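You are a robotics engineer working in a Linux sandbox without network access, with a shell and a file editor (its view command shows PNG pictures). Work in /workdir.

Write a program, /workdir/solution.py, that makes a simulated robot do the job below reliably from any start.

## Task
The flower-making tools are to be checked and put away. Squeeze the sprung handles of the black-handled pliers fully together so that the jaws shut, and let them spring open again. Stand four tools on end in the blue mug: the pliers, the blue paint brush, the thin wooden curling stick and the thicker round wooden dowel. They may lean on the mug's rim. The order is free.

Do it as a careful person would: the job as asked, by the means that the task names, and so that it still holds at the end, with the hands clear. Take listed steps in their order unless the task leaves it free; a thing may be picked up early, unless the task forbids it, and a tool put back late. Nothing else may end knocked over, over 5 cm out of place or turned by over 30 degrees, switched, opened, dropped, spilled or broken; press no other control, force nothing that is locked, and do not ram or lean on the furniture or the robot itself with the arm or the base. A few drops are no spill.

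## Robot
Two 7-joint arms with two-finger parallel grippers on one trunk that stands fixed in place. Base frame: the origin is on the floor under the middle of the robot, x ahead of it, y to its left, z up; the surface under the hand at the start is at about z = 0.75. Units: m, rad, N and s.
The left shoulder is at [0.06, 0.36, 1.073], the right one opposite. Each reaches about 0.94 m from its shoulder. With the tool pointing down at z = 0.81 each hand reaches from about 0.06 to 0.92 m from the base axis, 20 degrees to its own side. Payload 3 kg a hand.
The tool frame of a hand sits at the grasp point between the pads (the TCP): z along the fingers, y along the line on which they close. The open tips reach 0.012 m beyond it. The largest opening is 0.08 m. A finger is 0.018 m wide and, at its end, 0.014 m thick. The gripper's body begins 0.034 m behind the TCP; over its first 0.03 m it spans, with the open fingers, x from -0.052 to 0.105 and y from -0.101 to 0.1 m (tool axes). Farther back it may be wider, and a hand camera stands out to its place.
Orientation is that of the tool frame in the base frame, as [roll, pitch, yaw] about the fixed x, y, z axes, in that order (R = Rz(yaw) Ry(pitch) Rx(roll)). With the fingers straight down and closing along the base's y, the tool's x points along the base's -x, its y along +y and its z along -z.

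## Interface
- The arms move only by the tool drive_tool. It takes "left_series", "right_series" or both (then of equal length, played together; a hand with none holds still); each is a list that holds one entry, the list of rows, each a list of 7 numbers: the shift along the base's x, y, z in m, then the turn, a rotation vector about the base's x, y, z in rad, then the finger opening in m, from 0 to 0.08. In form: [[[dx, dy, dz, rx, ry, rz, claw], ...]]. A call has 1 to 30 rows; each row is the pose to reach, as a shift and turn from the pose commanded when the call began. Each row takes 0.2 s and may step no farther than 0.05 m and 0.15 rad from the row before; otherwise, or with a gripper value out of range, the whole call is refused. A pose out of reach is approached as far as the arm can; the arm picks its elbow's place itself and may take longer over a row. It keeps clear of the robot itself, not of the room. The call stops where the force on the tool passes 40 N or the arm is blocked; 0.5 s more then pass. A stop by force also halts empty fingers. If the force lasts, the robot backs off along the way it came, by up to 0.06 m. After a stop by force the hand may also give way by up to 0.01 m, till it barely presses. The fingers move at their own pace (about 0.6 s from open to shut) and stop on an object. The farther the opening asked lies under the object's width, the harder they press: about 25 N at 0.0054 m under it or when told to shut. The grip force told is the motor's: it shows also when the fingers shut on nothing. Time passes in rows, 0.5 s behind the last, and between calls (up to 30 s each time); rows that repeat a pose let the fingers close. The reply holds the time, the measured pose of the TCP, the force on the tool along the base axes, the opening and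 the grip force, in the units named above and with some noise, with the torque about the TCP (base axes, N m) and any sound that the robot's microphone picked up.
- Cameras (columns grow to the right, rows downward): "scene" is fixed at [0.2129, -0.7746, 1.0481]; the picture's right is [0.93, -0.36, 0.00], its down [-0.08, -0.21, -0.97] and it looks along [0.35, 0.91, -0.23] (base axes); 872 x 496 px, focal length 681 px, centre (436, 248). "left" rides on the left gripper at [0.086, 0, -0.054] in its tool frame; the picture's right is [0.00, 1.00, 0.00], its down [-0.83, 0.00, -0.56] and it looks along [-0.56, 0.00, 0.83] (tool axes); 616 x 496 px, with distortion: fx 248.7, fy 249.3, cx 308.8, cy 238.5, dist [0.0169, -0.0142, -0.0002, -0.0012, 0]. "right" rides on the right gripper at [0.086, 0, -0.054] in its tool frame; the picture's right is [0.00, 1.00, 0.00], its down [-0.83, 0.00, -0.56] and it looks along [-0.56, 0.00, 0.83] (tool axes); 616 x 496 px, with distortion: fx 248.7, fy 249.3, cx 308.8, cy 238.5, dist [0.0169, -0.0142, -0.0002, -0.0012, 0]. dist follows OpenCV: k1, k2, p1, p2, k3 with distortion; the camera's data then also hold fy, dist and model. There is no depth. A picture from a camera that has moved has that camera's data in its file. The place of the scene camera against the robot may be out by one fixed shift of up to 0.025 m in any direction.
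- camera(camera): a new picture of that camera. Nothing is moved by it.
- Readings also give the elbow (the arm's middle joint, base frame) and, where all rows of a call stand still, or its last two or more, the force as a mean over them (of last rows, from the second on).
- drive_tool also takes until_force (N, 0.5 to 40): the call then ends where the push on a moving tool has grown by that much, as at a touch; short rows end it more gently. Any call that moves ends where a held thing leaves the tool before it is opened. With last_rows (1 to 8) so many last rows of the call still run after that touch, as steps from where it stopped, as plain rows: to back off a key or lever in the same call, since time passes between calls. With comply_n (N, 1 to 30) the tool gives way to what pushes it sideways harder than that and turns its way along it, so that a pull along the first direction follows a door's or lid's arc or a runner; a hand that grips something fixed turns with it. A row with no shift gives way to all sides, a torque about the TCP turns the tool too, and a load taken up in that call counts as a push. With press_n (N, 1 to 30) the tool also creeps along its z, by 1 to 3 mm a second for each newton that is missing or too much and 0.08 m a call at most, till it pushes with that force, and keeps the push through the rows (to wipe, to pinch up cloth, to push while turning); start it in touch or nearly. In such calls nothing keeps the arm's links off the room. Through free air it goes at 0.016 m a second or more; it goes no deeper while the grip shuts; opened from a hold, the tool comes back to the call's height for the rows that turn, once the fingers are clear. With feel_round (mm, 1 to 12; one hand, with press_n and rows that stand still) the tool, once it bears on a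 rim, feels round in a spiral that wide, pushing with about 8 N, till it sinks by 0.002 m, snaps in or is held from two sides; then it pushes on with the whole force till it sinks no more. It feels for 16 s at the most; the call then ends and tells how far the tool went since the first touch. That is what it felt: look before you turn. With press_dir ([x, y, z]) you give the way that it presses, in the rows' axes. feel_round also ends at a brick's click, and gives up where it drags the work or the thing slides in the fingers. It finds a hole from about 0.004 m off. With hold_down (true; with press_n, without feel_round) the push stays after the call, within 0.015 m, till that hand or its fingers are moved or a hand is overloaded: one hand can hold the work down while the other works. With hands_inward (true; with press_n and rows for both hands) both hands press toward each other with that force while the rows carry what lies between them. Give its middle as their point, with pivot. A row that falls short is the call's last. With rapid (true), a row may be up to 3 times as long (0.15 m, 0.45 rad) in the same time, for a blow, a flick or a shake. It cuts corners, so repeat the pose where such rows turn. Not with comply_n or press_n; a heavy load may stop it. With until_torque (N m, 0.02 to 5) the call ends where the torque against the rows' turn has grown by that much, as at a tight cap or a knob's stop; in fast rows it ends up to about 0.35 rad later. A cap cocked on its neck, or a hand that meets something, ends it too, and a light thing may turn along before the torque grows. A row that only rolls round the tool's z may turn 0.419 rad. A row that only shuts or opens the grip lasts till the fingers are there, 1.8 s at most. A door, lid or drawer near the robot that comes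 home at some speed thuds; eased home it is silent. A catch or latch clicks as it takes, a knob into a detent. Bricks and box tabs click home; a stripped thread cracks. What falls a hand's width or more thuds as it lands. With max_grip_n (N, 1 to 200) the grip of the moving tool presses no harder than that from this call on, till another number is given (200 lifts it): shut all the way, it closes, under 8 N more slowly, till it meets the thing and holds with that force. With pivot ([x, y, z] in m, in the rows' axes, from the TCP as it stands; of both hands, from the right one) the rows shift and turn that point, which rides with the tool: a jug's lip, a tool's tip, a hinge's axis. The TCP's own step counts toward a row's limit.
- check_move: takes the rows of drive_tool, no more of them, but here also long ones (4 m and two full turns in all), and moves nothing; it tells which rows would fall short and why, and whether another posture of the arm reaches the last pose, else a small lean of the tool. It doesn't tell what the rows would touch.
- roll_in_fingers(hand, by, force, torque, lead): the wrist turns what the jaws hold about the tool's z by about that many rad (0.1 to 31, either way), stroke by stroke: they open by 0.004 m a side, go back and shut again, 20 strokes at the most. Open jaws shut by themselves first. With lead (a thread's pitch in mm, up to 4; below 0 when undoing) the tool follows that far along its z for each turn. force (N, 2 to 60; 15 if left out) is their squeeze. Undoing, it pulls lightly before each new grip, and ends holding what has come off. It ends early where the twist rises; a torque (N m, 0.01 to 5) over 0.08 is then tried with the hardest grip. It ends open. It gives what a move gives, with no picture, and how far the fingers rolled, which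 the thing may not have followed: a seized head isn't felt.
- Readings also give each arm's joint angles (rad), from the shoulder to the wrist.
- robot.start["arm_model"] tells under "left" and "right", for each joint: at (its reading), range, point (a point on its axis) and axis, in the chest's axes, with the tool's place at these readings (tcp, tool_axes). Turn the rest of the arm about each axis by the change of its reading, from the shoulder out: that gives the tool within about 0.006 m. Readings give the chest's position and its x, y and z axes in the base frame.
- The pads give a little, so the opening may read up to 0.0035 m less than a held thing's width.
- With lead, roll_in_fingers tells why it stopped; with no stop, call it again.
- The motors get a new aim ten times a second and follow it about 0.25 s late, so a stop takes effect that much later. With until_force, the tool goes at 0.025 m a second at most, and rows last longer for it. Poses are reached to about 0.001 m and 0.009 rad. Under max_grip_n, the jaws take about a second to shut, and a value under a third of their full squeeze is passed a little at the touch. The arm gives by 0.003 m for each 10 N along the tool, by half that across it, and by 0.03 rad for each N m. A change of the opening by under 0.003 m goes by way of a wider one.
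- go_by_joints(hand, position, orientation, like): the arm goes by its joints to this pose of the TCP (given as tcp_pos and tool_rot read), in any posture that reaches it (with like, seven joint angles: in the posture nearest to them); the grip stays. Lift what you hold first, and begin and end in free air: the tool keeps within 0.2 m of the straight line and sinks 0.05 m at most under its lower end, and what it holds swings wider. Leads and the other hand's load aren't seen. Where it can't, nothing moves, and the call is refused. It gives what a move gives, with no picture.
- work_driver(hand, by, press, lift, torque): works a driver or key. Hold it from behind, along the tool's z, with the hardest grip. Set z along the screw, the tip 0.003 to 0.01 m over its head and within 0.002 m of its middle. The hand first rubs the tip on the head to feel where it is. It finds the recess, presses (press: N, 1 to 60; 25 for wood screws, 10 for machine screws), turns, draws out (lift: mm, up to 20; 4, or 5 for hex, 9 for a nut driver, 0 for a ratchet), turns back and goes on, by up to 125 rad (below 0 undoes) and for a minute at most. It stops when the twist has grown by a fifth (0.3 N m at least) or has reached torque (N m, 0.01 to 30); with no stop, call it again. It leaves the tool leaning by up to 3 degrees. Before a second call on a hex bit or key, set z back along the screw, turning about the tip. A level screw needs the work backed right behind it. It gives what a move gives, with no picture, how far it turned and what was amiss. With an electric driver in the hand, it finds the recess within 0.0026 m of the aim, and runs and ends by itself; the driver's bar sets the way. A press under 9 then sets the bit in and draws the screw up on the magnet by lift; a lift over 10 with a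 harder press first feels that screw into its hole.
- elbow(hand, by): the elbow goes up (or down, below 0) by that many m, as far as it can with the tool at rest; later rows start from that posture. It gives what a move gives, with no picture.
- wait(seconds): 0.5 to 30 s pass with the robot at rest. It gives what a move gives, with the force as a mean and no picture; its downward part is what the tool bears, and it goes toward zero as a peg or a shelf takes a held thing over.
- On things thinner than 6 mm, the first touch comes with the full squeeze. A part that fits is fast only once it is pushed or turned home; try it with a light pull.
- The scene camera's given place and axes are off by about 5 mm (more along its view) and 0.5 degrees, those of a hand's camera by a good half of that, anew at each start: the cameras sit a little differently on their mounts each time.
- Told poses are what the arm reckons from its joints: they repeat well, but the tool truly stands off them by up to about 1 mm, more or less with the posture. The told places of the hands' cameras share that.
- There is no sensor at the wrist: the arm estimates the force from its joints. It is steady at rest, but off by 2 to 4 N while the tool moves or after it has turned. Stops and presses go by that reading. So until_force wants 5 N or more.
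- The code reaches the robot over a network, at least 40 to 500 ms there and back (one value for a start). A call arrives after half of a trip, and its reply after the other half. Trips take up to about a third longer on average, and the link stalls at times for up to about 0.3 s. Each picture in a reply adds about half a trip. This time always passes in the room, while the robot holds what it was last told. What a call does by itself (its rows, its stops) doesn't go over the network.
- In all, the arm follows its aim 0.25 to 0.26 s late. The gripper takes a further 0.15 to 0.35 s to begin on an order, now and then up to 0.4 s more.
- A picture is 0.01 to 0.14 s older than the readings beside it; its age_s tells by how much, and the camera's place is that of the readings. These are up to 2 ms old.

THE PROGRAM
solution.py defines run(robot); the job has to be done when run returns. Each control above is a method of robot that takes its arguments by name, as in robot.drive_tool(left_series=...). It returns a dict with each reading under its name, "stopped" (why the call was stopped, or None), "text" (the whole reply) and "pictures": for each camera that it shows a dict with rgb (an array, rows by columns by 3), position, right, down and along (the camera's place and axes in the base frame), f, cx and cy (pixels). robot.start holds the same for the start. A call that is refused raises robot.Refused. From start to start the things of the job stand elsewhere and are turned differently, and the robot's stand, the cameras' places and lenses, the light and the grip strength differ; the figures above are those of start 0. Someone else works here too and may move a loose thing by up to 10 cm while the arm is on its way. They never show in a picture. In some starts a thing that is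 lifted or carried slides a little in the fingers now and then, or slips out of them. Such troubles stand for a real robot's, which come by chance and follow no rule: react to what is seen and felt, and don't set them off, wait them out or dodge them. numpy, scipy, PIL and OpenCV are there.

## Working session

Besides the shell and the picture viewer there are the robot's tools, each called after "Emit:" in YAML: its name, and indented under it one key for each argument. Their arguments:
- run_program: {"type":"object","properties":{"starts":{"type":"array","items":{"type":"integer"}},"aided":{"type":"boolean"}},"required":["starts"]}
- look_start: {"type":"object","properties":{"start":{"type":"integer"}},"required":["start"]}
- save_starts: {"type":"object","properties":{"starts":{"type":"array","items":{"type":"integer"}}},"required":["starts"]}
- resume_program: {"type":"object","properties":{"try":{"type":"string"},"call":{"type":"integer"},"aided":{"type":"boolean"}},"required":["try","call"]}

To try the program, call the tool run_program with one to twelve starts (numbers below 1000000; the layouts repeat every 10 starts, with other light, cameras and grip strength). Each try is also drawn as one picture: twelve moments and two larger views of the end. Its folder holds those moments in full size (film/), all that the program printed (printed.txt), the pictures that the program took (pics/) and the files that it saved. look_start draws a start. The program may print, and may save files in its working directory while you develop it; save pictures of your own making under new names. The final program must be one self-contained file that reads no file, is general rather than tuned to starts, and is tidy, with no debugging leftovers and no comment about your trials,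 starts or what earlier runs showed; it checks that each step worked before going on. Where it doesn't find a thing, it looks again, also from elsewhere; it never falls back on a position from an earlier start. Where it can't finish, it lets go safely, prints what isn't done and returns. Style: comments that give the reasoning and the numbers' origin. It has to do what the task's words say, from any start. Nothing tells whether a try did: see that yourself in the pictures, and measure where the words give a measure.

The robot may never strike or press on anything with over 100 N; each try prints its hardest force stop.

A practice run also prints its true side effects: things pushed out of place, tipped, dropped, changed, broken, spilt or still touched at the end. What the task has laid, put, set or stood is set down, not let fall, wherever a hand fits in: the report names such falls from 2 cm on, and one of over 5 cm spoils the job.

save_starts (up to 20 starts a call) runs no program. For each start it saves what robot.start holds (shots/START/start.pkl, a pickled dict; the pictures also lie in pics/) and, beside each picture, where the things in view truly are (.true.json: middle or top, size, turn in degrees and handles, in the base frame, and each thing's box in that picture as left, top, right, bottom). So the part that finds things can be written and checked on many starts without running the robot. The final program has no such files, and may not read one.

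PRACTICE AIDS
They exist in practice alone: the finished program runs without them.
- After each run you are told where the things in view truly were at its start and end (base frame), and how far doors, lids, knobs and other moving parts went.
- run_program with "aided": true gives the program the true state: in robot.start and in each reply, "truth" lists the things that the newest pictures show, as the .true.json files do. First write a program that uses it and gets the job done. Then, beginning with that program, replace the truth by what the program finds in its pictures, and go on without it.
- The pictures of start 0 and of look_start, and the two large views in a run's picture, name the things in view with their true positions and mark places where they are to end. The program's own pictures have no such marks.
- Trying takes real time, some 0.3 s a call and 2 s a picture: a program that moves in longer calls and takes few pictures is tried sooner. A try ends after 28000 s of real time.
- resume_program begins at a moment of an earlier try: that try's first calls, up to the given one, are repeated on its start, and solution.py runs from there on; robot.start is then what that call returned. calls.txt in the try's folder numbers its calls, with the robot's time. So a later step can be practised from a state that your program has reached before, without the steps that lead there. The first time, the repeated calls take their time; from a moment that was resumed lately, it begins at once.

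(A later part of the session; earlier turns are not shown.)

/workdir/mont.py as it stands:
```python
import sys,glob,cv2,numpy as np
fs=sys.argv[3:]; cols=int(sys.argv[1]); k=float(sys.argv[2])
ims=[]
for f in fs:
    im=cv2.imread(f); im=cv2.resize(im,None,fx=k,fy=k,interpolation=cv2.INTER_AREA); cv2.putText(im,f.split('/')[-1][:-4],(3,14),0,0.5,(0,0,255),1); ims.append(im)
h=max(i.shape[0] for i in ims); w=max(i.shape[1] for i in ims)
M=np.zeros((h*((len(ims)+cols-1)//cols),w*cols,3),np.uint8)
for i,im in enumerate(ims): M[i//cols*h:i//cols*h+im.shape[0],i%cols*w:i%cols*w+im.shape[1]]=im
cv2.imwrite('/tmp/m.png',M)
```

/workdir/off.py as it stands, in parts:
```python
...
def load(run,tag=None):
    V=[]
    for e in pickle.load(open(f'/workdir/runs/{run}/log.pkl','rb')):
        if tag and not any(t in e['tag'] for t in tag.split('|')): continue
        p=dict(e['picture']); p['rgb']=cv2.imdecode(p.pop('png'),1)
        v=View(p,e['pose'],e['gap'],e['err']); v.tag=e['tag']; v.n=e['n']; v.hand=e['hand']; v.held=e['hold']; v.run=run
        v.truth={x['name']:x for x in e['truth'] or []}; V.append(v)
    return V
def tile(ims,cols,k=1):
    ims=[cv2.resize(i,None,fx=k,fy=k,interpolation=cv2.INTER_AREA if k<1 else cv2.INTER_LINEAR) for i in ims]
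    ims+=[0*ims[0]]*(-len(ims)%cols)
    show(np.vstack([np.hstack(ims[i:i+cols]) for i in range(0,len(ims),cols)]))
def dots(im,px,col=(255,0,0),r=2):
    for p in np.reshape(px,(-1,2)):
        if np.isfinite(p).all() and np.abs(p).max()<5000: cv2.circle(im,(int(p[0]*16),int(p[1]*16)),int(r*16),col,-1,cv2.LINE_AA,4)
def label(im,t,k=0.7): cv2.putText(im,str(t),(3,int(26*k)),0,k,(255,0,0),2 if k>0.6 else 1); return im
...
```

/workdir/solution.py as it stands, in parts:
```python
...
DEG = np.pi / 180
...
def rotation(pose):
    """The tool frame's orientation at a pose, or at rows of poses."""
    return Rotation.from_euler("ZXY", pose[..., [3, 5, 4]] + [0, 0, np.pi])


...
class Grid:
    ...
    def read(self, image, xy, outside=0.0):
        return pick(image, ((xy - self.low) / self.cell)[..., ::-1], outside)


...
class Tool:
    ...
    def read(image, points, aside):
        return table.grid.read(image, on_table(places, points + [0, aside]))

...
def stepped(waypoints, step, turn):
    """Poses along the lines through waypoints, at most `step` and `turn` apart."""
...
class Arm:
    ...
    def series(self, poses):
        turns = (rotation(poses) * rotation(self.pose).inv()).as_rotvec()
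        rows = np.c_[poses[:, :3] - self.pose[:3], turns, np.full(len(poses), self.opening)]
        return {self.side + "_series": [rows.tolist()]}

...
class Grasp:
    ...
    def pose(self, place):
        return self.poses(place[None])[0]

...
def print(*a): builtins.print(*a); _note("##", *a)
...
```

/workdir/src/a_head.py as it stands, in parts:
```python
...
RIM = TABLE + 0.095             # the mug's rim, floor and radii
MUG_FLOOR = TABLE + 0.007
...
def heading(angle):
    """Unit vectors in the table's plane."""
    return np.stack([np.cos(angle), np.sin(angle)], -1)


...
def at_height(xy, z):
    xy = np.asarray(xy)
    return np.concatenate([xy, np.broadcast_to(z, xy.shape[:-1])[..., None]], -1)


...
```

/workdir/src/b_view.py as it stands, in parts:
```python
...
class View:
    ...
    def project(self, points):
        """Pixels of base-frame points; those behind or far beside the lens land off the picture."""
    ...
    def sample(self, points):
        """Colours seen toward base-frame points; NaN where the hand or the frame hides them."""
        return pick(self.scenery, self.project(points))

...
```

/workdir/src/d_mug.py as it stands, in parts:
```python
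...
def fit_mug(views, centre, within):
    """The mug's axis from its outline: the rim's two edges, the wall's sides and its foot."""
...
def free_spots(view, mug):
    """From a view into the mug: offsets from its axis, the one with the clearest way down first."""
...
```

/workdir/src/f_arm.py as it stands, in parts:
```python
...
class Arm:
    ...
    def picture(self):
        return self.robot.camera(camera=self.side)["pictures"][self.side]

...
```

View /workdir/runs/007_start0/film.png

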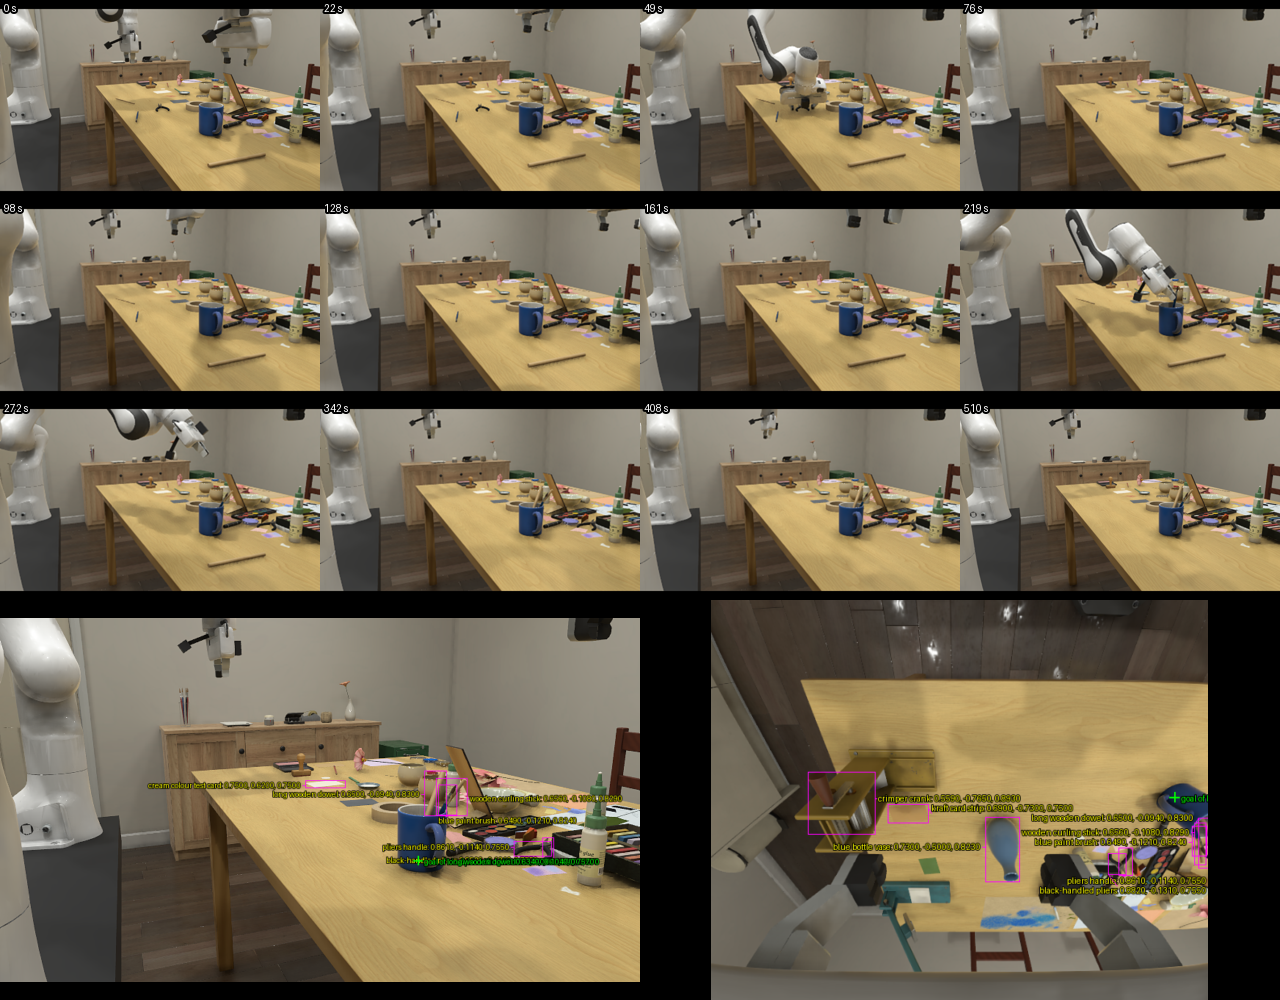

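```bash
cd /workdir && ls runs/007_start0; sed -n 45,60p runs/007_start0/calls.txt | cut -c1-300; for s in 2 3; do echo == $s; grep -B7 -A3 Trouble runs/007_start$s/trace.txt | cut -c1-260; done
```

```text
calls.txt
film
film.png
log.pkl
pics
printed.txt
solution.py
trace.txt
45 57.0 s drive_tool
46 59.2 s drive_tool
47 60.0 s drive_tool
48 61.7 s drive_tool
49 61.8 s check_move
50 65.4 s drive_tool
51 65.5 s camera
52 66.6 s check_move
53 69.2 s drive_tool
54 70.3 s drive_tool
55 71.5 s drive_tool
56 73.9 s go_by_joints
57 75.8 s drive_tool
58 75.9 s camera
59 77.2 s drive_tool
60 77.3 s camera
== 2
111 go<travel<stand_in_mug<put_away right t=201.0 [0.6184, -0.3036, 0.9849] [ 14. -10.   0.] F [-0.7, -3.5, -2.5] gap 0.0087 23.9 q [ 0.3  0.1 -0.2  2.3  0.1  0.6 -0.2]  
112 picture<look<stand_in_mug<put_away right
   > measure (262.30315159603606, array([-0.0462, 18.25  ,  0.    ,  0.    ]))
   > find_mug [ 0.6886 -0.2038  3.6652]
113 can_go<stand_in_mug<put_away right every row is in reach
114 go<travel<stand_in_mug<put_away right t=207.1 [0.6938, -0.2078, 1.0721] [ 14. -62.  -0.] F [-1.3, -1.6, 0.5] gap 0.0087 24.1 q [ 1.   0.3 -0.9  2.3 -0.5 -0.5  0.6]  
115 go<stand_in_mug<put_away right t=208.9 [0.6957, -0.2084, 1.0276] [ 14. -61.   0.] F [-0.5, -1.2, -1.3] gap 0.0087 24.0 q [ 0.2  0.3  0.   2.3 -0.  -0.6  0. ]  
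## Trouble: the right hand fell short of its aim.
116 go<travel<lay_down<let_go right t=211.3 [0.6809, -0.2356, 1.0994] [  9. -52.  -0.] F [0.2, -0.3, -1.2] gap 0.0086 24.1 q [ 0.8  0.1 -0.5  2.3  0.7 -0.2 -0.6]  
117 fingers<let_go right t=212.7 [0.6808, -0.2356, 1.0996] [  9. -52.  -0.] F [0.0, -0.6, -1.0] gap 0.0326 0.0 q [ 0.8  0.1 -0.5  2.3  0.7 -0.2 -0.6]  
118 go_to_rest<rest<let_go right t=216.2 [0.4508, -0.5994, 1.0796] [-0.  0. -0.] F [1.0, -2.8, -0.9] gap 0.0326 0.0 q [ 0.  -0.3 -0.5  2.3 -0.2  1.1 -0.4]  
== 3
83 go<stand_in_mug<put_away right t=132.1 [0.6466, -0.3248, 0.9694] [  2. -48.   0.] F [2.2, -1.3, -1.4] gap 0.0059 35.6 q [-0.3  0.2  0.5  2.5  0.4 -0.4 -0.3]  
84 picture<look<stand_in_mug<put_away right
   > measure (307.2012939453125, array([-0.0407, 32.5   ,  0.    ,  0.0006]))
85 go<stand_in_mug<put_away right t=133.6 [0.6458, -0.3256, 0.9704] [  2. -47.  -0.] F [1.2, -0.4, -1.7] gap 0.0059 35.6 q [-0.3  0.2  0.5  2.5  0.4 -0.4 -0.4]  
86 go<stand_in_mug<put_away right t=136.4 [0.6412, -0.3241, 0.938] [  2. -47.  -0.] F [0.2, -1.1, 2.1] gap 0.0059 36.3 q [-0.3  0.3  0.5  2.5  0.4 -0.5 -0.4]  
87 picture<look<stand_in_mug<put_away right
88 go<stand_in_mug<put_away right t=139.8 [0.6363, -0.3243, 0.9074] [  2. -47.  -0.] F [2.1, -0.4, -2.4] gap 0.0059 35.7 q [ 0.2  0.4 -0.1  2.5  0.  -0.6  0. ]  
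## Trouble: the right hand fell short of its aim.
89 go<travel<lay_down<let_go right t=146.7 [0.4421, 0.1613, 0.9303] [51. 30. -0.] F [0.8, 0.3, 0.6] gap 0.0056 35.9 q [ 0.4  1.   0.9  1.1 -0.6  1.8  0.3]  
90 go<travel<lay_down<let_go right t=148.0 [0.4422, 0.161, 0.8351] [52. 30.  0.] F [-0.3, -0.2, 0.2] gap 0.0056 36.4 q [ 0.4  1.1  0.8  1.2 -0.6  1.7  0.3]  
91 go<touch_table<lay_down<let_go right t=149.3 [0.442, 0.1624, 0.791] [52. 30. -0.] F [-0.1, -0.6, 0.6] gap 0.0056 35.8 q [ 0.5  1.2  0.8  1.1 -0.6  1.6  0.3]  
--
143 go<stand_in_mug<put_away right t=228.1 [0.6459, -0.3249, 0.9715] [  2. -46.   0.] F [-0.5, -0.1, -3.0] gap 0.0056 36.1 q [-2.5 -0.3  2.4  2.5 -0.4 -0.4  0.4]  
144 picture<look<stand_in_mug<put_away right
   > measure (293.61128023200655, array([-0.043 , 32.85  ,  0.    ,  0.0007]))
145 go<stand_in_mug<put_away right t=229.5 [0.6458, -0.3241, 0.9732] [  2. -47.  -0.] F [-2.2, -1.6, -5.4] gap 0.0056 35.4 q [-2.4 -0.3  2.4  2.5 -0.4 -0.4  0.4]  
146 go<stand_in_mug<put_away right t=232.6 [0.6412, -0.325, 0.9398] [  2. -47.   0.] F [0.5, -0.6, 1.7] gap 0.0056 36.0 q [-2.5 -0.4  2.4  2.5 -0.4 -0.5  0.5]  
147 picture<look<stand_in_mug<put_away right
148 go<stand_in_mug<put_away right t=236.4 [0.6359, -0.3255, 0.9044] [  2. -47.  -0.] F [-1.4, -0.6, -0.5] gap 0.0056 36.0 q [-2.8 -0.4  2.9  2.5 -0.1 -0.6  0.2]  
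## Trouble: the right hand fell short of its aim.
149 go<travel<lay_down<let_go right t=238.4 [0.6361, -0.3248, 1.0447] [  2. -47.  -0.] F [0.0, 0.4, -0.9] gap 0.0056 36.1 q [-2.1  0.   2.3  2.5  0.6 -0.2 -0.5]  
150 fingers<let_go right t=239.5 [0.6362, -0.3248, 1.0447] [  2. -47.  -0.] F [0.0, 0.5, -0.6] gap 0.0287 0.1 q [-2.1  0.   2.3  2.5  0.6 -0.2 -0.5]  thud
151 go<go_to_rest<rest<let_go right t=241.1 [0.6355, -0.3247, 1.0808] [  2. -47.  -0.] F [-0.1, 0.4, -0.5] gap 0.0287 0.0 q [-1.2 -0.2  1.4  2.4  1.2  0.  -1. ]  
```

```bash
cd /workdir && python3 -c "
import pickle,pprint
s=pickle.load(open('shots/0/start.pkl','rb')); pprint.pprint(s['arm_model'],width=200)"; grep -n "can_go" runs/007_start*/trace.txt | grep -v "every row" | cut -c1-400 | head; sed -n '/^7[0-9] /p;/^8[0-3] /p' runs/007_start3/trace.txt | cut -c1-220
```

```text
{'left': {'at': [-0.01396, -0.22969, 0.07645, 2.61433, 0.02531, 0.75695, 0.04189],
          'axis': [[0.0, 0.0, -1.0], [-0.0139, 0.9999, 0.0], [0.2277, 0.0032, -0.9737], [0.0606, 0.998, 0.0174], [-0.6859, 0.0289, 0.7272], [0.0422, 0.9991, 0.0], [0.0003, 0.0, 1.0]],
          'point': [[0.06, 0.36, 0.0], [0.06, 0.36, 0.0], [-0.012, 0.359, 0.3077], [0.0682, 0.3538, 0.3264], [0.3914, 0.3381, 0.1038], [0.3914, 0.3381, 0.1038], [0.4793, 0.3344, -0.0032]],
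          'range': [[-2.86234, 2.86234], [-1.72788, 1.72788], [-2.86234, 2.86234], [0.10472, 3.03687], [-2.86234, 2.86234], [-0.57596, 3.12414], [-3.64774, 2.07694]],
          'slides': [False, False, False, False, False, False, False],
          'tcp': [0.4793, 0.3344, -0.1032],
          'tool_axes': [[-1.0, 0.0002, 0.0003], [0.0002, 1.0, 0.0], [-0.0003, 0.0, -1.0]]},
 'right': {'at': [0.19949, 0.28501, 0.07802, 1.89822, -0.02653, 0.95993, 0.29025],
           'axis': [[0.0, 0.0, 1.0], [-0.1982, 0.9802, 0.0], [0.2756, 0.0557, 0.9597], [-0.2709, 0.9623, 0.0219], [0.7847, 0.234, -0.574], [-0.2857, 0.9583, 0.0001], [-0.0006, 0.0, -1.0]],
           'point': [[0.06, -0.36, 0.0], [0.06, -0.36, 0.0], [0.1471, -0.3424, 0.3033], [0.2232, -0.3204, 0.2801], [0.5705, -0.2192, 0.1272], [0.5705, -0.2192, 0.1272], [0.6548, -0.194, 0.0202]],
           'range': [[-2.86234, 2.86234], [-1.72788, 1.72788], [-2.86234, 2.86234], [0.10472, 3.03687], [-2.86234, 2.86234], [-0.57596, 3.12414], [-3.64774, 2.07694]],
           'slides': [False, False, False, False, False, False, False],
           'tcp': [0.6547, -0.194, -0.0798],
           'tool_axes': [[-1.0, 0.0005, 0.0006], [0.0005, 1.0, 0.0], [-0.0006, 0.0, -1.0]]}}
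runs/007_start2/trace.txt:84:69 can_go<choose_grasp<g<hover_over right right hand would fall short: row 6, 7, 8, 9, 10 (row 6: joint 7 at its end (1 is at the shoulder); short by 0.035 m and 1.222 rad; another posture of the arm reaches the last pose)
runs/007_start2/trace.txt:85:70 can_go<choose_grasp<g<hover_over right right hand would fall short: row 6, 7, 8, 9, 10, 11 (row 6: joint 7 at its end (1 is at the shoulder); short by 0.035 m and 1.222 rad; another posture of the arm reaches the last pose)
runs/007_start2/trace.txt:86:71 can_go<choose_grasp<g<hover_over right right hand would fall short: row 6, 7, 8, 9, 10 (row 6: joint 7 at its end (1 is at the shoulder); short by 0.035 m and 1.222 rad; another posture of the arm reaches the last pose)
runs/007_start3/trace.txt:84:69 can_go<choose_grasp<g<hover_over right right hand would fall short: row 12 (row 12: joint 6 at its end (1 is at the shoulder); short by 0.076 m and 0.0 rad; another posture of the arm reaches the last pose)
runs/007_start3/trace.txt:157:129 can_go<choose_grasp<g<hover_over right right hand would fall short: row 12 (row 12: joint 6 at its end (1 is at the shoulder); short by 0.069 m and 0.017 rad; another posture of the arm reaches the last pose)
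70 can_go<choose_grasp<g<hover_over right every row is in reach
71 go<travel<hover_over<take right t=112.3 [0.4416, 0.1581, 0.8345] [52. 30.  0.] F [-0.7, -0.8, 1.5] gap 0.0799 0.1 q [ 0.8  0.9  0.2  1.2 -0.1  1.5  0.1]  
72 picture<look<find_again<hover_over right
73 go<touch_table<take<put_away right t=114.7 [0.4421, 0.162, 0.7899] [51. 30. -0.] F [-0.5, -0.1, 2.9] gap 0.0244 0.1 q [ 0.8  1.   0.2  1.2 -0.1  1.5  0.1]  
74 go<touch_table<take<put_away right t=116.5 [0.4422, 0.1607, 0.7693] [51. 30.  0.] F [-1.4, 0.4, -1.7] gap 0.0244 0.1 q [ 0.8  1.1  0.2  1.1 -0.1  1.5  0.1]  
75 go<touch_table<take<put_away right t=118.6 [0.4421, 0.1609, 0.7657] [51. 30.  0.] F [1.3, -1.4, 1.9] gap 0.0244 0.0 q [ 0.8  1.1  0.2  1.1 -0.1  1.5  0.1] stopped in row 7 (right hand): the force on the tool changed b
76 go<touch_table<take<put_away right t=119.5 [0.4423, 0.161, 0.7669] [51. 30.  0.] F [1.2, -2.0, 0.8] gap 0.0244 0.1 q [ 0.8  1.1  0.2  1.1 -0.1  1.5  0.1]  
77 fingers<take<put_away right t=120.8 [0.4422, 0.161, 0.7668] [51. 30.  0.] F [1.2, -1.6, 1.0] gap 0.0059 35.3 q [ 0.8  1.1  0.2  1.1 -0.1  1.5  0.1]  
78 can_go<stand_in_mug<put_away right every row is in reach
79 go<travel<stand_in_mug<put_away right t=126.1 [0.542, -0.426, 0.9857] [  2. -10.  -1.] F [1.3, -0.4, -2.5] gap 0.0059 36.2 q [ 0.1 -0.1 -0.2  2.5 -0.   0.6 -0.2]  
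80 picture<look<stand_in_mug<put_away right
81 can_go<stand_in_mug<put_away right every row is in reach
82 go<travel<stand_in_mug<put_away right t=130.4 [0.6455, -0.3237, 1.0567] [  2. -48.   0.] F [0.9, -1.5, -2.5] gap 0.0059 36.3 q [-0.3 -0.   0.5  2.5  0.4 -0.2 -0.3]  
83 go<stand_in_mug<put_away right t=132.1 [0.6466, -0.3248, 0.9694] [  2. -48.   0.] F [2.2, -1.3, -1.4] gap 0.0059 35.6 q [-0.3  0.2  0.5  2.5  0.4 -0.4 -0.3]  
```

```bash
cd /workdir && cat src/[a-f]_*.py > solution.py && cat >> solution.py <<'E'

def run(robot):
    np.set_printoptions(suppress=True, precision=4, linewidth=200)
    arm = Arm(robot, "left"); arm.opening = 0
    goal = np.array([0.6493, -0.1107, 1.0036, -39*DEG, -50*DEG, 0])
    for p in np.r_[np.linspace(arm.pose, goal, 5)[1:], [goal]*2]:
        r = robot.drive_tool(**arm.series(stepped([arm.pose, p], 0.035, 0.11))); arm.read(r, p[3])
        c = robot.camera(camera="left")
        T = {t["name"]: t for t in c["truth"]}
        pv = T.get("pliers handle", {}).get("pivot")
        print(r["time_s"], arm.pose, arm.gap, r["left_grip_force"], r["stopped"], r.get("heard"), pv and rotation(arm.pose).inv().apply(pv - arm.pose[:3]))
E
```

```text
(no output)
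```

Emit:
resume_program:
  try: "007_start0"
  call: 52
  aided: true

```text
start 0: the program ran to its end; ended at 74 s after 12 calls; force stops 0; side effects: none; picture: runs/008_start0/film.png
truly, at the start (base frame, m): pliers handle middle [0.611, 0.247, 0.754], turned to -0.0 degrees (shut 0.0, open 14.0); black-handled pliers middle [0.59, 0.263, 0.755], turned 76.0 degrees; spare mug top [0.634, -0.104, 0.757], turned -100.0 degrees; blue paint brush middle [0.458, 0.16, 0.754], turned -109.0 degrees; wooden curling stick middle [0.477, 0.458, 0.754], turned 111.0 degrees; long wooden dowel middle [0.587, -0.306, 0.755], turned -1.0 degrees; blue mug middle [0.631, -0.122, 0.797], turned -100.0 degrees; glue nozzle cap middle [0.825, -0.267, 0.862], turned -105.0 degrees; number 3 glue bottle middle [0.825, -0.267, 0.796], turned -105.0 degrees; black wax crayon middle [0.749, -0.076, 0.757], turned 13.0 degrees; pale pink crepe paper scrap middle [0.795, -0.155, 0.751], its own corners [[0.823, -0.148, 0.75], [0.788, -0.131, 0.75], [0.762, -0.164, 0.75], [0.807, -0.179, 0.75]], 100% lying open; lilac crepe paper swatch middle [0.804, -0.2, 0.75], its own corners [[0.837, -0.181, 0.75], [0.776, -0.181, 0.75], [0.773, -0.214, 0.75], [0.829, -0.223, 0.75]], 100% lying open; purple pastel pan middle [0.83, -0.088, 0.756], turned 180.0 degrees; pale pink crepe paper scrap middle [0.781, 0.004, 0.752], its own corners [[0.801, 0.027, 0.752], [0.779, 0.048, 0.754], [0.755, -0.026, 0.75], [0.793, -0.033, 0.751]], 100% lying open; cream pastel stick middle [0.914, -0.225, 0.778], turned 178.0 degrees; bright blue pastel stick middle [0.917, -0.192, 0.778], turned 179.0 degrees
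truly, at the end (base frame, m): pliers handle middle [0.736, -0.227, 0.754], turned to -0.0 degrees (shut 0.0, open 14.0); black-handled pliers middle [0.737, -0.253, 0.755], turned -153.0 degrees; spare mug top [0.634, -0.104, 0.757], turned -100.0 degrees; blue paint brush middle [0.458, 0.16, 0.754], turned -109.0 degrees; wooden curling stick middle [0.477, 0.458, 0.754], turned 111.0 degrees; long wooden dowel middle [0.587, -0.306, 0.755], turned -1.0 degrees; blue mug middle [0.631, -0.122, 0.797], turned -100.0 degrees; black wax crayon middle [0.749, -0.076, 0.757], turned 13.0 degrees; crimper crank middle [0.559, -0.765, 0.893], turned to 0.0 degrees (shut 0.0, open 360.0); glue nozzle cap middle [0.825, -0.267, 0.862], turned -105.0 degrees; pale pink crepe paper scrap middle [0.795, -0.155, 0.751], its own corners [[0.823, -0.148, 0.75], [0.788, -0.131, 0.75], [0.762, -0.164, 0.75], [0.807, -0.179, 0.75]], 100% lying open; crimper rear roller middle [0.573, -0.795, 0.885], turned to 0.0 degrees (shut 0.0, open 360.0); pale pink crepe paper scrap middle [0.781, 0.004, 0.752], its own corners [[0.801, 0.027, 0.752], [0.779, 0.048, 0.754], [0.755, -0.026, 0.75], [0.793, -0.033, 0.751]], 100% lying open; purple pastel pan middle [0.83, -0.088, 0.756], turned 180.0 degrees; number 3 glue bottle middle [0.825, -0.267, 0.796], turned -105.0 degrees; lilac crepe paper swatch middle [0.835, -0.218, 0.75], its own corners [[0.858, -0.186, 0.75], [0.802, -0.211, 0.75], [0.813, -0.244, 0.75], [0.868, -0.229, 0.75]], 100% lying open
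truly, parts that move: pliers handle turns from 0 (shut) to 14 (open) degrees: -0 at the start, -0 to 14 on the way, -0 at the end; crimper crank turns from 0 (shut) to 360 (open) degrees: 0 at the start, 0 to 0 on the way, 0 at the end; crimper rear roller turns from 0 (shut) to 360 (open) degrees: 0 at the start, 0 to 0 on the way, 0 at the end
67.6 [ 0.623  -0.0161  0.9901 -0.6768 -0.35   -0.0006] 0.0447 24.7 None None [ 0.048  -0.0029  0.0411]
68.8 [ 0.631  -0.0481  0.993  -0.6818 -0.524   0.0031] 0.0447 25.0 None None [ 0.0482 -0.0029  0.0414]
69.9 [ 0.6404 -0.0785  0.9999 -0.6813 -0.696   0.0028] 0.0445 24.5 None None [ 0.0461 -0.003   0.046 ]
71.6 [ 0.6491 -0.1106  1.0039 -0.6818 -0.873  -0.001 ] 0.0 19.5 stopped in row 2 (left hand): the held thing left the tool; the commanded pose is now the measured one thud [ 0.0998 -0.0696  0.2684]
72.5 [ 0.6492 -0.1105  1.0039 -0.6818 -0.873  -0.001 ] 0.0 20.1 stopped in row 1 (left hand): the held thing left the tool; the commanded pose is now the measured one None [ 0.0998 -0.0697  0.2684]
73.4 [ 0.6492 -0.1105  1.0039 -0.6818 -0.873  -0.001 ] 0.0 19.8 None None [ 0.0998 -0.0697  0.2684]
```

```bash
cd /workdir && sed -i 's|goal = np.array(\[0.6493, -0.1107, 1.0036, -39\*DEG, -50\*DEG, 0\])|goal = np.r_[arm.pose[:4], -65*DEG, 0]|' solution.py && python3 mont.py 3 0.65 runs/008_start0/pics/*left.png
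```

```text
(no output)
```

Emit:
resume_program:
  try: "007_start0"
  call: 52
  aided: true

```text
start 0: the program ran to its end; ended at 74 s after 12 calls; force stops 0; side effects: pliers is still touched; pliers/arm is still touched; picture: runs/009_start0/film.png
truly, at the start (base frame, m): pliers handle middle [0.611, 0.247, 0.754], turned to -0.0 degrees (shut 0.0, open 14.0); black-handled pliers middle [0.59, 0.263, 0.755], turned 76.0 degrees; spare mug top [0.634, -0.104, 0.757], turned -100.0 degrees; blue paint brush middle [0.458, 0.16, 0.754], turned -109.0 degrees; wooden curling stick middle [0.477, 0.458, 0.754], turned 111.0 degrees; long wooden dowel middle [0.587, -0.306, 0.755], turned -1.0 degrees; blue mug middle [0.631, -0.122, 0.797], turned -100.0 degrees; glue nozzle cap middle [0.825, -0.267, 0.862], turned -105.0 degrees; number 3 glue bottle middle [0.825, -0.267, 0.796], turned -105.0 degrees; black wax crayon middle [0.749, -0.076, 0.757], turned 13.0 degrees; pale pink crepe paper scrap middle [0.795, -0.155, 0.751], its own corners [[0.823, -0.148, 0.75], [0.788, -0.131, 0.75], [0.762, -0.164, 0.75], [0.807, -0.179, 0.75]], 100% lying open; lilac crepe paper swatch middle [0.804, -0.2, 0.75], its own corners [[0.837, -0.181, 0.75], [0.776, -0.181, 0.75], [0.773, -0.214, 0.75], [0.829, -0.223, 0.75]], 100% lying open; purple pastel pan middle [0.83, -0.088, 0.756], turned 180.0 degrees; pale pink crepe paper scrap middle [0.781, 0.004, 0.752], its own corners [[0.801, 0.027, 0.752], [0.779, 0.048, 0.754], [0.755, -0.026, 0.75], [0.793, -0.033, 0.751]], 100% lying open; cream pastel stick middle [0.914, -0.225, 0.778], turned 178.0 degrees; bright blue pastel stick middle [0.917, -0.192, 0.778], turned 179.0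 degrees
truly, at the end (base frame, m): pliers handle middle [0.628, 0.014, 0.956], turned to 14.0 degrees (shut 0.0, open 14.0); black-handled pliers middle [0.617, 0.001, 0.945], turned -137.0 degrees; spare mug top [0.634, -0.104, 0.757], turned -100.0 degrees; blue paint brush middle [0.458, 0.16, 0.754], turned -109.0 degrees; wooden curling stick middle [0.477, 0.458, 0.754], turned 111.0 degrees; long wooden dowel middle [0.587, -0.306, 0.755], turned -1.0 degrees; blue mug middle [0.631, -0.122, 0.797], turned -100.0 degrees; crimper crank middle [0.559, -0.765, 0.893], turned to 0.0 degrees (shut 0.0, open 360.0); black wax crayon middle [0.749, -0.076, 0.757], turned 13.0 degrees; pale pink crepe paper scrap middle [0.781, 0.004, 0.752], its own corners [[0.801, 0.027, 0.752], [0.779, 0.048, 0.754], [0.755, -0.026, 0.75], [0.793, -0.033, 0.751]], 100% lying open; crimper rear roller middle [0.573, -0.795, 0.885], turned to 0.0 degrees (shut 0.0, open 360.0); plywood table sign middle [0.863, 0.068, 0.835], turned 83.0 degrees; masking tape middle [0.75, 0.18, 0.762], turned 180.0 degrees; pale pink crepe paper scrap middle [0.815, 0.088, 0.753], its own corners [[0.838, 0.096, 0.75], [0.807, 0.121, 0.753], [0.793, 0.079, 0.762], [0.822, 0.056, 0.75]], 100% lying open; purple pastel pan middle [0.83, -0.088, 0.756], turned 180.0 degrees; pale pink crepe paper scrap middle [0.795, -0.155, 0.751], its own corners [[0.823, -0.148, 0.75], [0.788, -0.131, 0.75], [0.762, -0.164, 0.75], [0.807, -0.179, 0.75]], 100% lying open
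truly, parts that move: pliers handle turns from 0 (shut) to 14 (open) degrees: -0 at the start, -0 to 14 on the way, 14 at the end; crimper crank turns from 0 (shut) to 360 (open) degrees: 0 at the start, 0 to 0 on the way, 0 at the end; crimper rear roller turns from 0 (shut) to 360 (open) degrees: 0 at the start, 0 to 0 on the way, 0 at the end
67.8 [ 0.6133  0.0159  0.9853 -0.678  -0.412   0.0015] 0.0447 24.7 None None [ 0.0483 -0.0029  0.0414]
69.1 [ 0.6139  0.015   0.9839 -0.6786 -0.658   0.0052] 0.0447 25.0 None None [ 0.0482 -0.0031  0.041 ]
70.5 [ 0.6127  0.0152  0.985  -0.6784 -0.895  -0.0079] 0.0447 24.7 None None [ 0.0479 -0.0032  0.0411]
71.8 [ 0.6143  0.0151  0.9848 -0.677  -1.025  -0.0008] 0.0447 24.6 None None [ 0.0476 -0.0035  0.0408]
72.8 [ 0.6143  0.015   0.986  -0.677  -1.023  -0.0008] 0.0447 24.5 None None [ 0.0477 -0.0034  0.0409]
73.7 [ 0.6143  0.0151  0.986  -0.677  -1.023  -0.0008] 0.0447 24.2 None None [ 0.0476 -0.0035  0.041 ]
```

View /tmp/m.png

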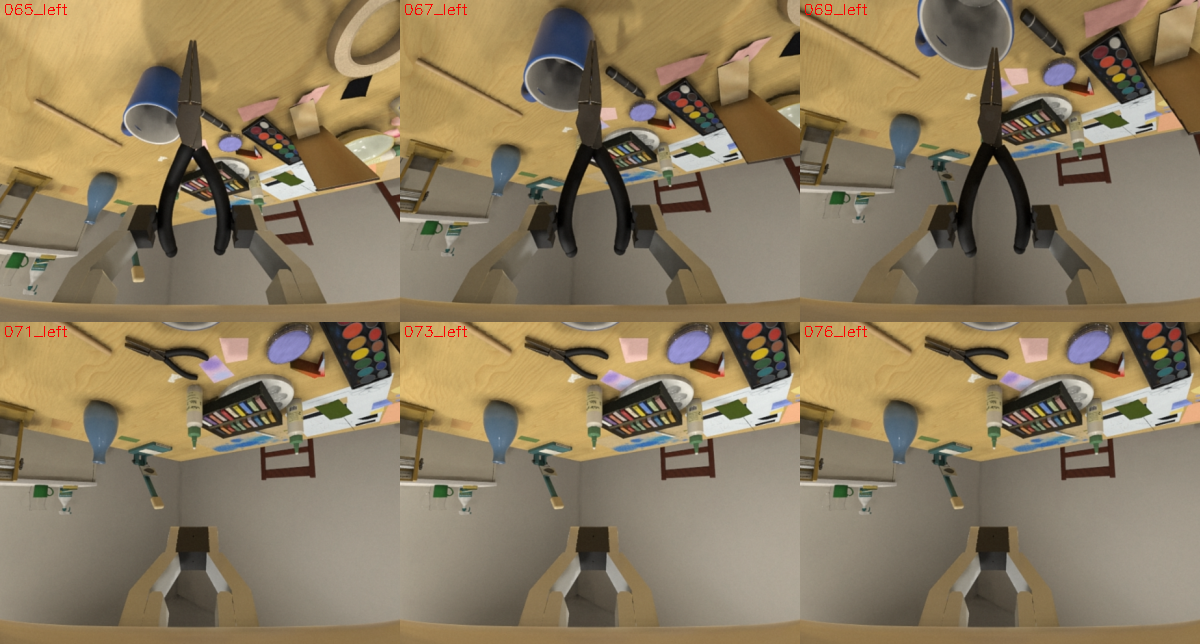

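```bash
cd /workdir && for s in 0 1 2 3; do echo == $s; grep -E "> (choose_grasp|measure)|fingers<take|Trouble" runs/007_start$s/trace.txt | sed -E 's/array//g; s/ +/ /g; s/\[0\.[0-9]+, -?0\.[0-9]+, (0\.[0-9]+)\].*gap/z \1 gap/; s/ q \[.*//; s/([0-9]+)\.[0-9]{8,}/\1/' | cut -c1-110; done
```

```text
== 0
 > choose_grasp ('left', -0.044, False, 30, 0, None, ([0.6015, 0.2666, 1.357 ]))
48 fingers<take<put_away left t=61.7 z 0.7661 gap 0.0447 25.0
 > measure (182, ([-0.0432, 30. , -2.9794, 0.0019]))
## Trouble: it slipped out of the fingers.
 > choose_grasp ('left', -0.038, False, 40, 0, None, ([0.4581, 0.1624, 1.2348]))
154 fingers<take<put_away left t=202.6 z 0.7661 gap 0.0062 24.9
 > measure (308, ([-0.0357, 39.65 , 0. , 0.0006]))
 > measure (294, ([-0.0357, 40. , 0. , 0.001 ]))
 > choose_grasp ('left', -0.047, False, 40, 0, None, ([0.4771, 0.4596, 8.2249]))
180 fingers<take<put_away left t=246.8 z 0.7663 gap 0.006 24.6
 > measure (230, ([-0.0478, 41.05 , -0.3438, 0.0013]))
 > measure (237, ([-0.0455, 40. , -0.2292, 0.0011]))
 > choose_grasp ('right', -0.047, False, 30, 0, None, ([ 0.5862, -0.3051, 3.1241]))
206 fingers<take<put_away right t=294.4 z 0.7661 gap 0.0088 25.0
 > measure (248, ([-0.0458, 32.1 , 0.2292, 0.0009]))
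 > measure (253, ([-0.0465, 33.9 , 0.3438, 0.0003]))
## Trouble: no hand can take it where it lies.
## Trouble: no hand can take it where it lies.
== 1
 > choose_grasp ('right', 0.018, True, 0, 0, ([ 0.666 , -0. , 1.0472]), ([ 0.6328, -0.1109, 1.2828]))
40 fingers<take<put_away right t=58.5 z 0.7633 gap 0.0141 35.0
 > choose_grasp ('left', -0.044, False, 30, 0, None, ([ 0.666 , -0. , 1.0472]))
65 fingers<take<put_away left t=102.0 z 0.7662 gap 0.0445 33.5
 > measure (299, ([-0.0425, 29.25 , -1.1459, 0.0017]))
 > measure (263, ([-0.0425, 30. , -0.8021, 0.0017]))
 > choose_grasp ('left', -0.038, False, 20, 0, None, ([0.5806, 0.2127, 2.8449]))
91 fingers<take<put_away left t=153.2 z 0.7659 gap 0.0061 35.2
 > measure (427, ([-0.045 , 20.35 , 0. , 0.0006]))
 > measure (399, ([-0.0485, 21.1 , 0.1146, 0.001 ]))
 > choose_grasp ('right', 0, False, 0, 0, ([ 0.546 , -0.4 , 3.6652]), ([ 0.5989, -0.5247, 3.6259]))
117 fingers<take<put_away right t=202.7 z 0.7632 gap 0.0085 34.7
 > choose_grasp ('right', -0.047, False, 40, 0, None, ([ 0.546 , -0.4 , 3.6652]))
134 fingers<take<put_away right t=231.9 z 0.7659 gap 0.0086 35.2
 > measure (342, ([-0.0485, 43.9 , 0.1146, -0.0004]))
 > measure (313, ([-0.0485, 43.6 , 0.2292, -0.0001]))
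 > choose_grasp ('left', -0.047, False, 40, 0, None, ([0.4429, 0.3472, 4.3371]))
160 fingers<take<put_away left t=280.9 z 0.7663 gap 0.0059 35.0
 > measure (356, ([-0.0485, 45.75 , 0. , 0.0013]))
 > measure (374, ([-0.0493, 46.05 , 0. , 0.001 ]))
== 2
 > choose_grasp ('left', -0.044, False, 30, 0, None, ([0.4995, 0.135 , 1.8806]))
48 fingers<take<put_away left t=75.3 z 0.7662 gap 0.0445 23.8
 > measure (176, ([-0.0417, 28.6 , -1.2605, 0.0013]))
 > measure (257, ([-0.0432, 30. , -1.3751, 0.0013]))
 > choose_grasp ('left', -0.038, False, 40, 0, None, ([0.5225, 0.3472, 0.1047]))
80 fingers<take<put_away left t=137.5 z 0.7664 gap 0.006 23.7
 > measure (296, ([-0.0357, 38.6 , 0.2292, 0.0009]))
 > measure (301, ([-0.0357, 38.55 , 0. , 0.0009]))
 > choose_grasp ('right', -0.047, False, 20, 0, None, ([ 0.5217, -0.4349, 8.8881]))
109 fingers<take<put_away right t=197.4 z 0.7659 gap 0.0087 24.4
 > measure (262, ([-0.0462, 18.25 , 0. , 0. ]))
## Trouble: the right hand fell short of its aim.
 > choose_grasp ('right', -0.062, False, 40, 0, None, ([ 0.5754, -0.3457, 7.0991]))
156 fingers<take<put_away right t=278.8 z 0.7666 gap 0.0088 23.9
 > measure (285, ([-0.0605, 39.65 , -0.1146, 0.0001]))
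 > measure (299, ([-0.0597, 39.3 , -0.1146, 0.0003]))
 > choose_grasp ('right', -0.047, False, 30, 0, None, ([0.6074, 0.1384, 5.4018]))
184 fingers<take<put_away right t=336.4 z 0.7666 gap 0.006 23.6
 > measure (229, ([-0.0455, 26.45 , -0.1146, 0.0006]))
 > measure (341, ([-0.0467, 30. , 0. , 0.0006]))
== 3
 > choose_grasp ('left', -0.044, False, 30, 0, None, ([ 0.4005, -0.0762, 1.5577]))
48 fingers<take<put_away left t=68.2 z 0.7659 gap 0.0446 35.9
 > measure (236, ([-0.0432, 31.45 , -2.8648, 0.0006]))
 > measure (188, ([-0.0455, 31.75 , -2.8648, 0.0009]))
 > choose_grasp ('right', -0.038, False, 30, 0, None, ([0.4181, 0.129 , 4.0448]))
77 fingers<take<put_away right t=120.8 z 0.7668 gap 0.0059 35.3
 > measure (352, ([-0.04 , 32.5 , 0. , 0.0004]))
 > measure (307, ([-0.0407, 32.5 , 0. , 0.0006]))
## Trouble: the right hand fell short of its aim.
 > choose_grasp ('right', -0.038, False, 30, 0, None, ([0.4149, 0.1254, 4.0404]))
137 fingers<take<put_away right t=215.9 z 0.767 gap 0.0059 36.2
 > measure (350, ([-0.0422, 33.6 , -0.1146, 0.0009]))
 > measure (293, ([-0.043 , 32.85 , 0. , 0.0007]))
## Trouble: the right hand fell short of its aim.
 > choose_grasp ('right', -0.047, False, 40, 0, None, ([0.4666, 0.3032, 6.161 ]))
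251 fingers<take<put_away right t=394.4 z 0.767 gap 0.0059 36.1
 > measure (162, ([-0.045 , 41.75 , 0. , 0.0009]))
 > measure (178, ([-0.0485, 43.55 , -0.1146, 0.0003]))
 > choose_grasp ('right', -0.047, False, 40, 0, None, ([ 0.4952, -0.4168, 0.7461]))
278 fingers<take<put_away right t=446.8 z 0.7665 gap 0.0086 36.2
 > measure (251, ([-0.047 , 40.35 , -0.573 , 0.0003]))
 > measure (291, ([-0.0478, 40.35 , -0.573 , 0.0014]))
```

```bash
cd /workdir && cat > /tmp/a1.py <<'E'
exec(open('/workdir/off.py').read())
ims=[]
for s in range(4):
    for v in load(f'007_start{s}','look_into_mug'):
        c=np.array(v.truth['spare mug']['top'][:2]) if 'top' in v.truth['spare mug'] else np.array(v.truth['spare mug']['centre'][:2])
        im=v.picture['rgb'].copy(); sp=free_spots(v,c)
        dots(im,v.project(np.r_[c+sp[0],RIM]),(255,0,0)); dots(im,v.project(np.r_[c+sp[0],MUG_FLOOR]),(0,255,0))
        u,w=v.project(np.r_[c,RIM]).astype(int); im=np.pad(im,((100,100),(100,100),(0,0)))[w:w+200,u:u+200]
        ims.append(label(cv2.resize(im,(320,320)),f'{s} {v.n}',0.5))
tile(ims,4)
E
python3 /tmp/a1.py
```

```text
(no output)
```

View /tmp/m.png

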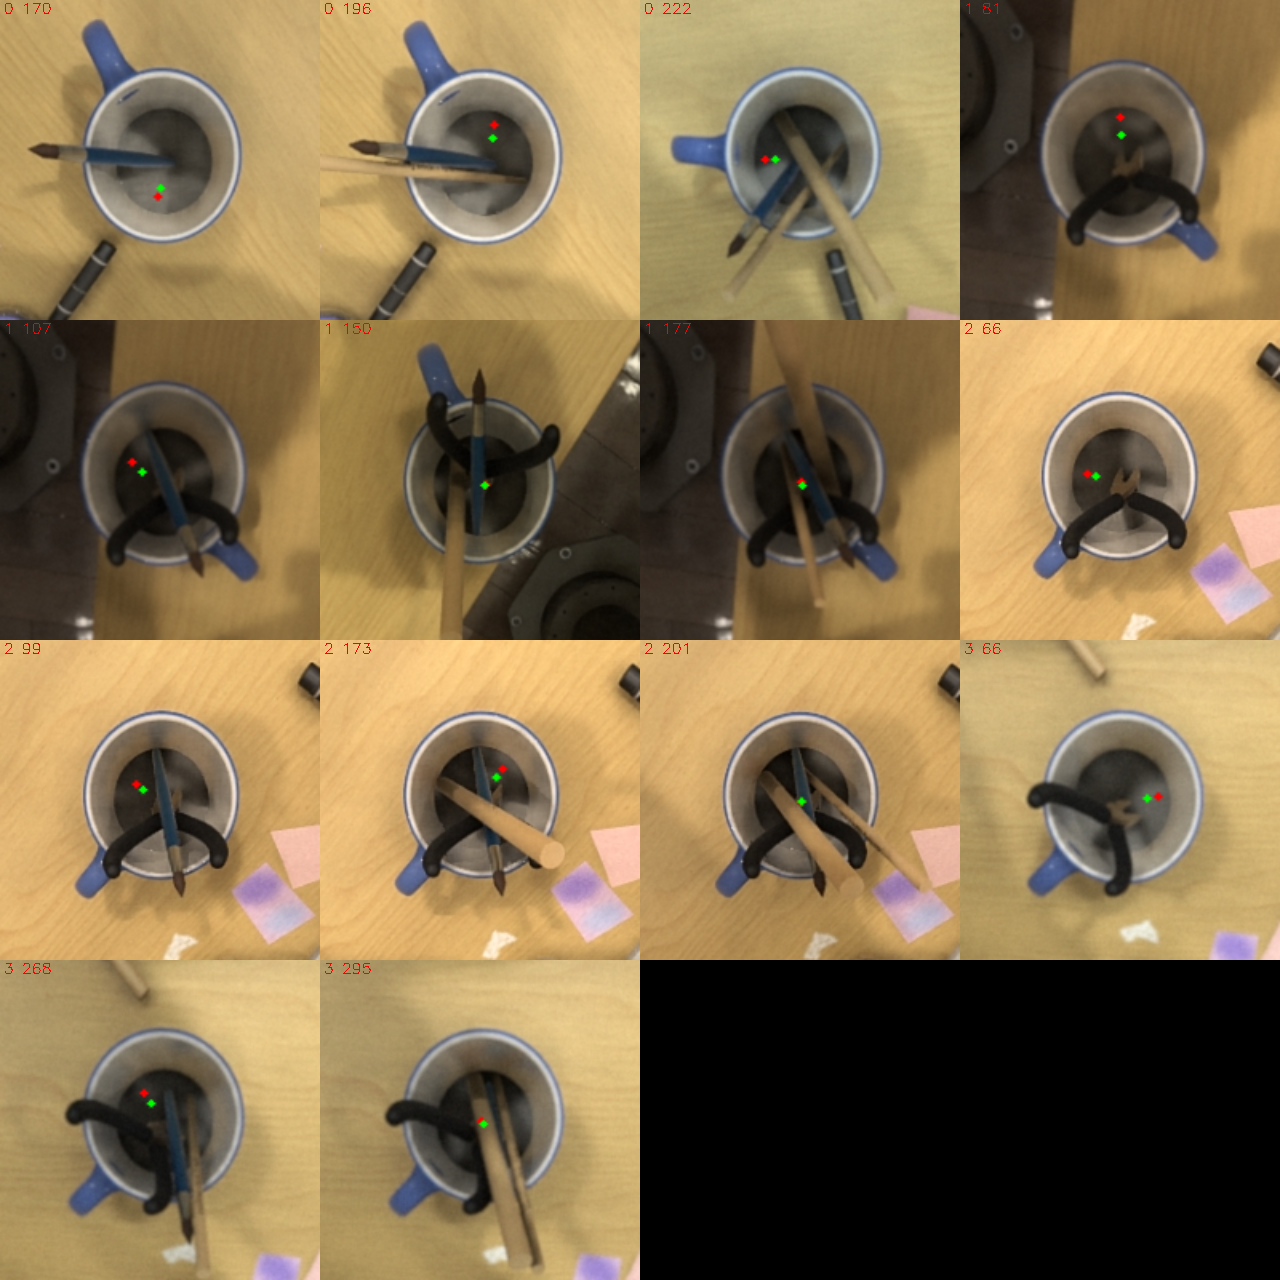

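```bash
cd /workdir && cat > /tmp/a2.py <<'E'
exec(open('/workdir/off.py').read())
import matplotlib; matplotlib.use('Agg'); import matplotlib.pyplot as plt
V=[v for s in range(4) for v in load(f'007_start{s}','look_into_mug')]
fig,ax=plt.subplots(7,2,figsize=(14,13))
for v,a in zip(V,ax.flat):
    t=v.truth['spare mug']; c=np.array(t.get('top',t.get('centre'))[:2]); f,sc=fit_mug([v],c,0.02)
    ang=np.arange(0,360,2)*DEG
    col=np.mean([v.sample(at_height(f+r*heading(ang),RIM)) for r in(0.032,0.033,0.034)],0)
    a.plot(ang/DEG,col[:,0]/3,'k'); a.plot(ang/DEG,col[:,2]-col[:,1],'b'); a.set_title(f'{v.run} {v.n} {np.round((f-c)*1e3,1)} {sc:.0f}',fontsize=9); a.grid(); a.set_ylim(-1,1.5)
plt.tight_layout(); plt.savefig('/tmp/m.png',dpi=90)
E
python3 /tmp/a2.py
```

```text
Traceback (most recent call last):
  File "/tmp/a2.py", line 2, in <module>
    import matplotlib; matplotlib.use('Agg'); import matplotlib.pyplot as plt
    ^^^^^^^^^^^^^^^^^
ModuleNotFoundError: No module named 'matplotlib'
```

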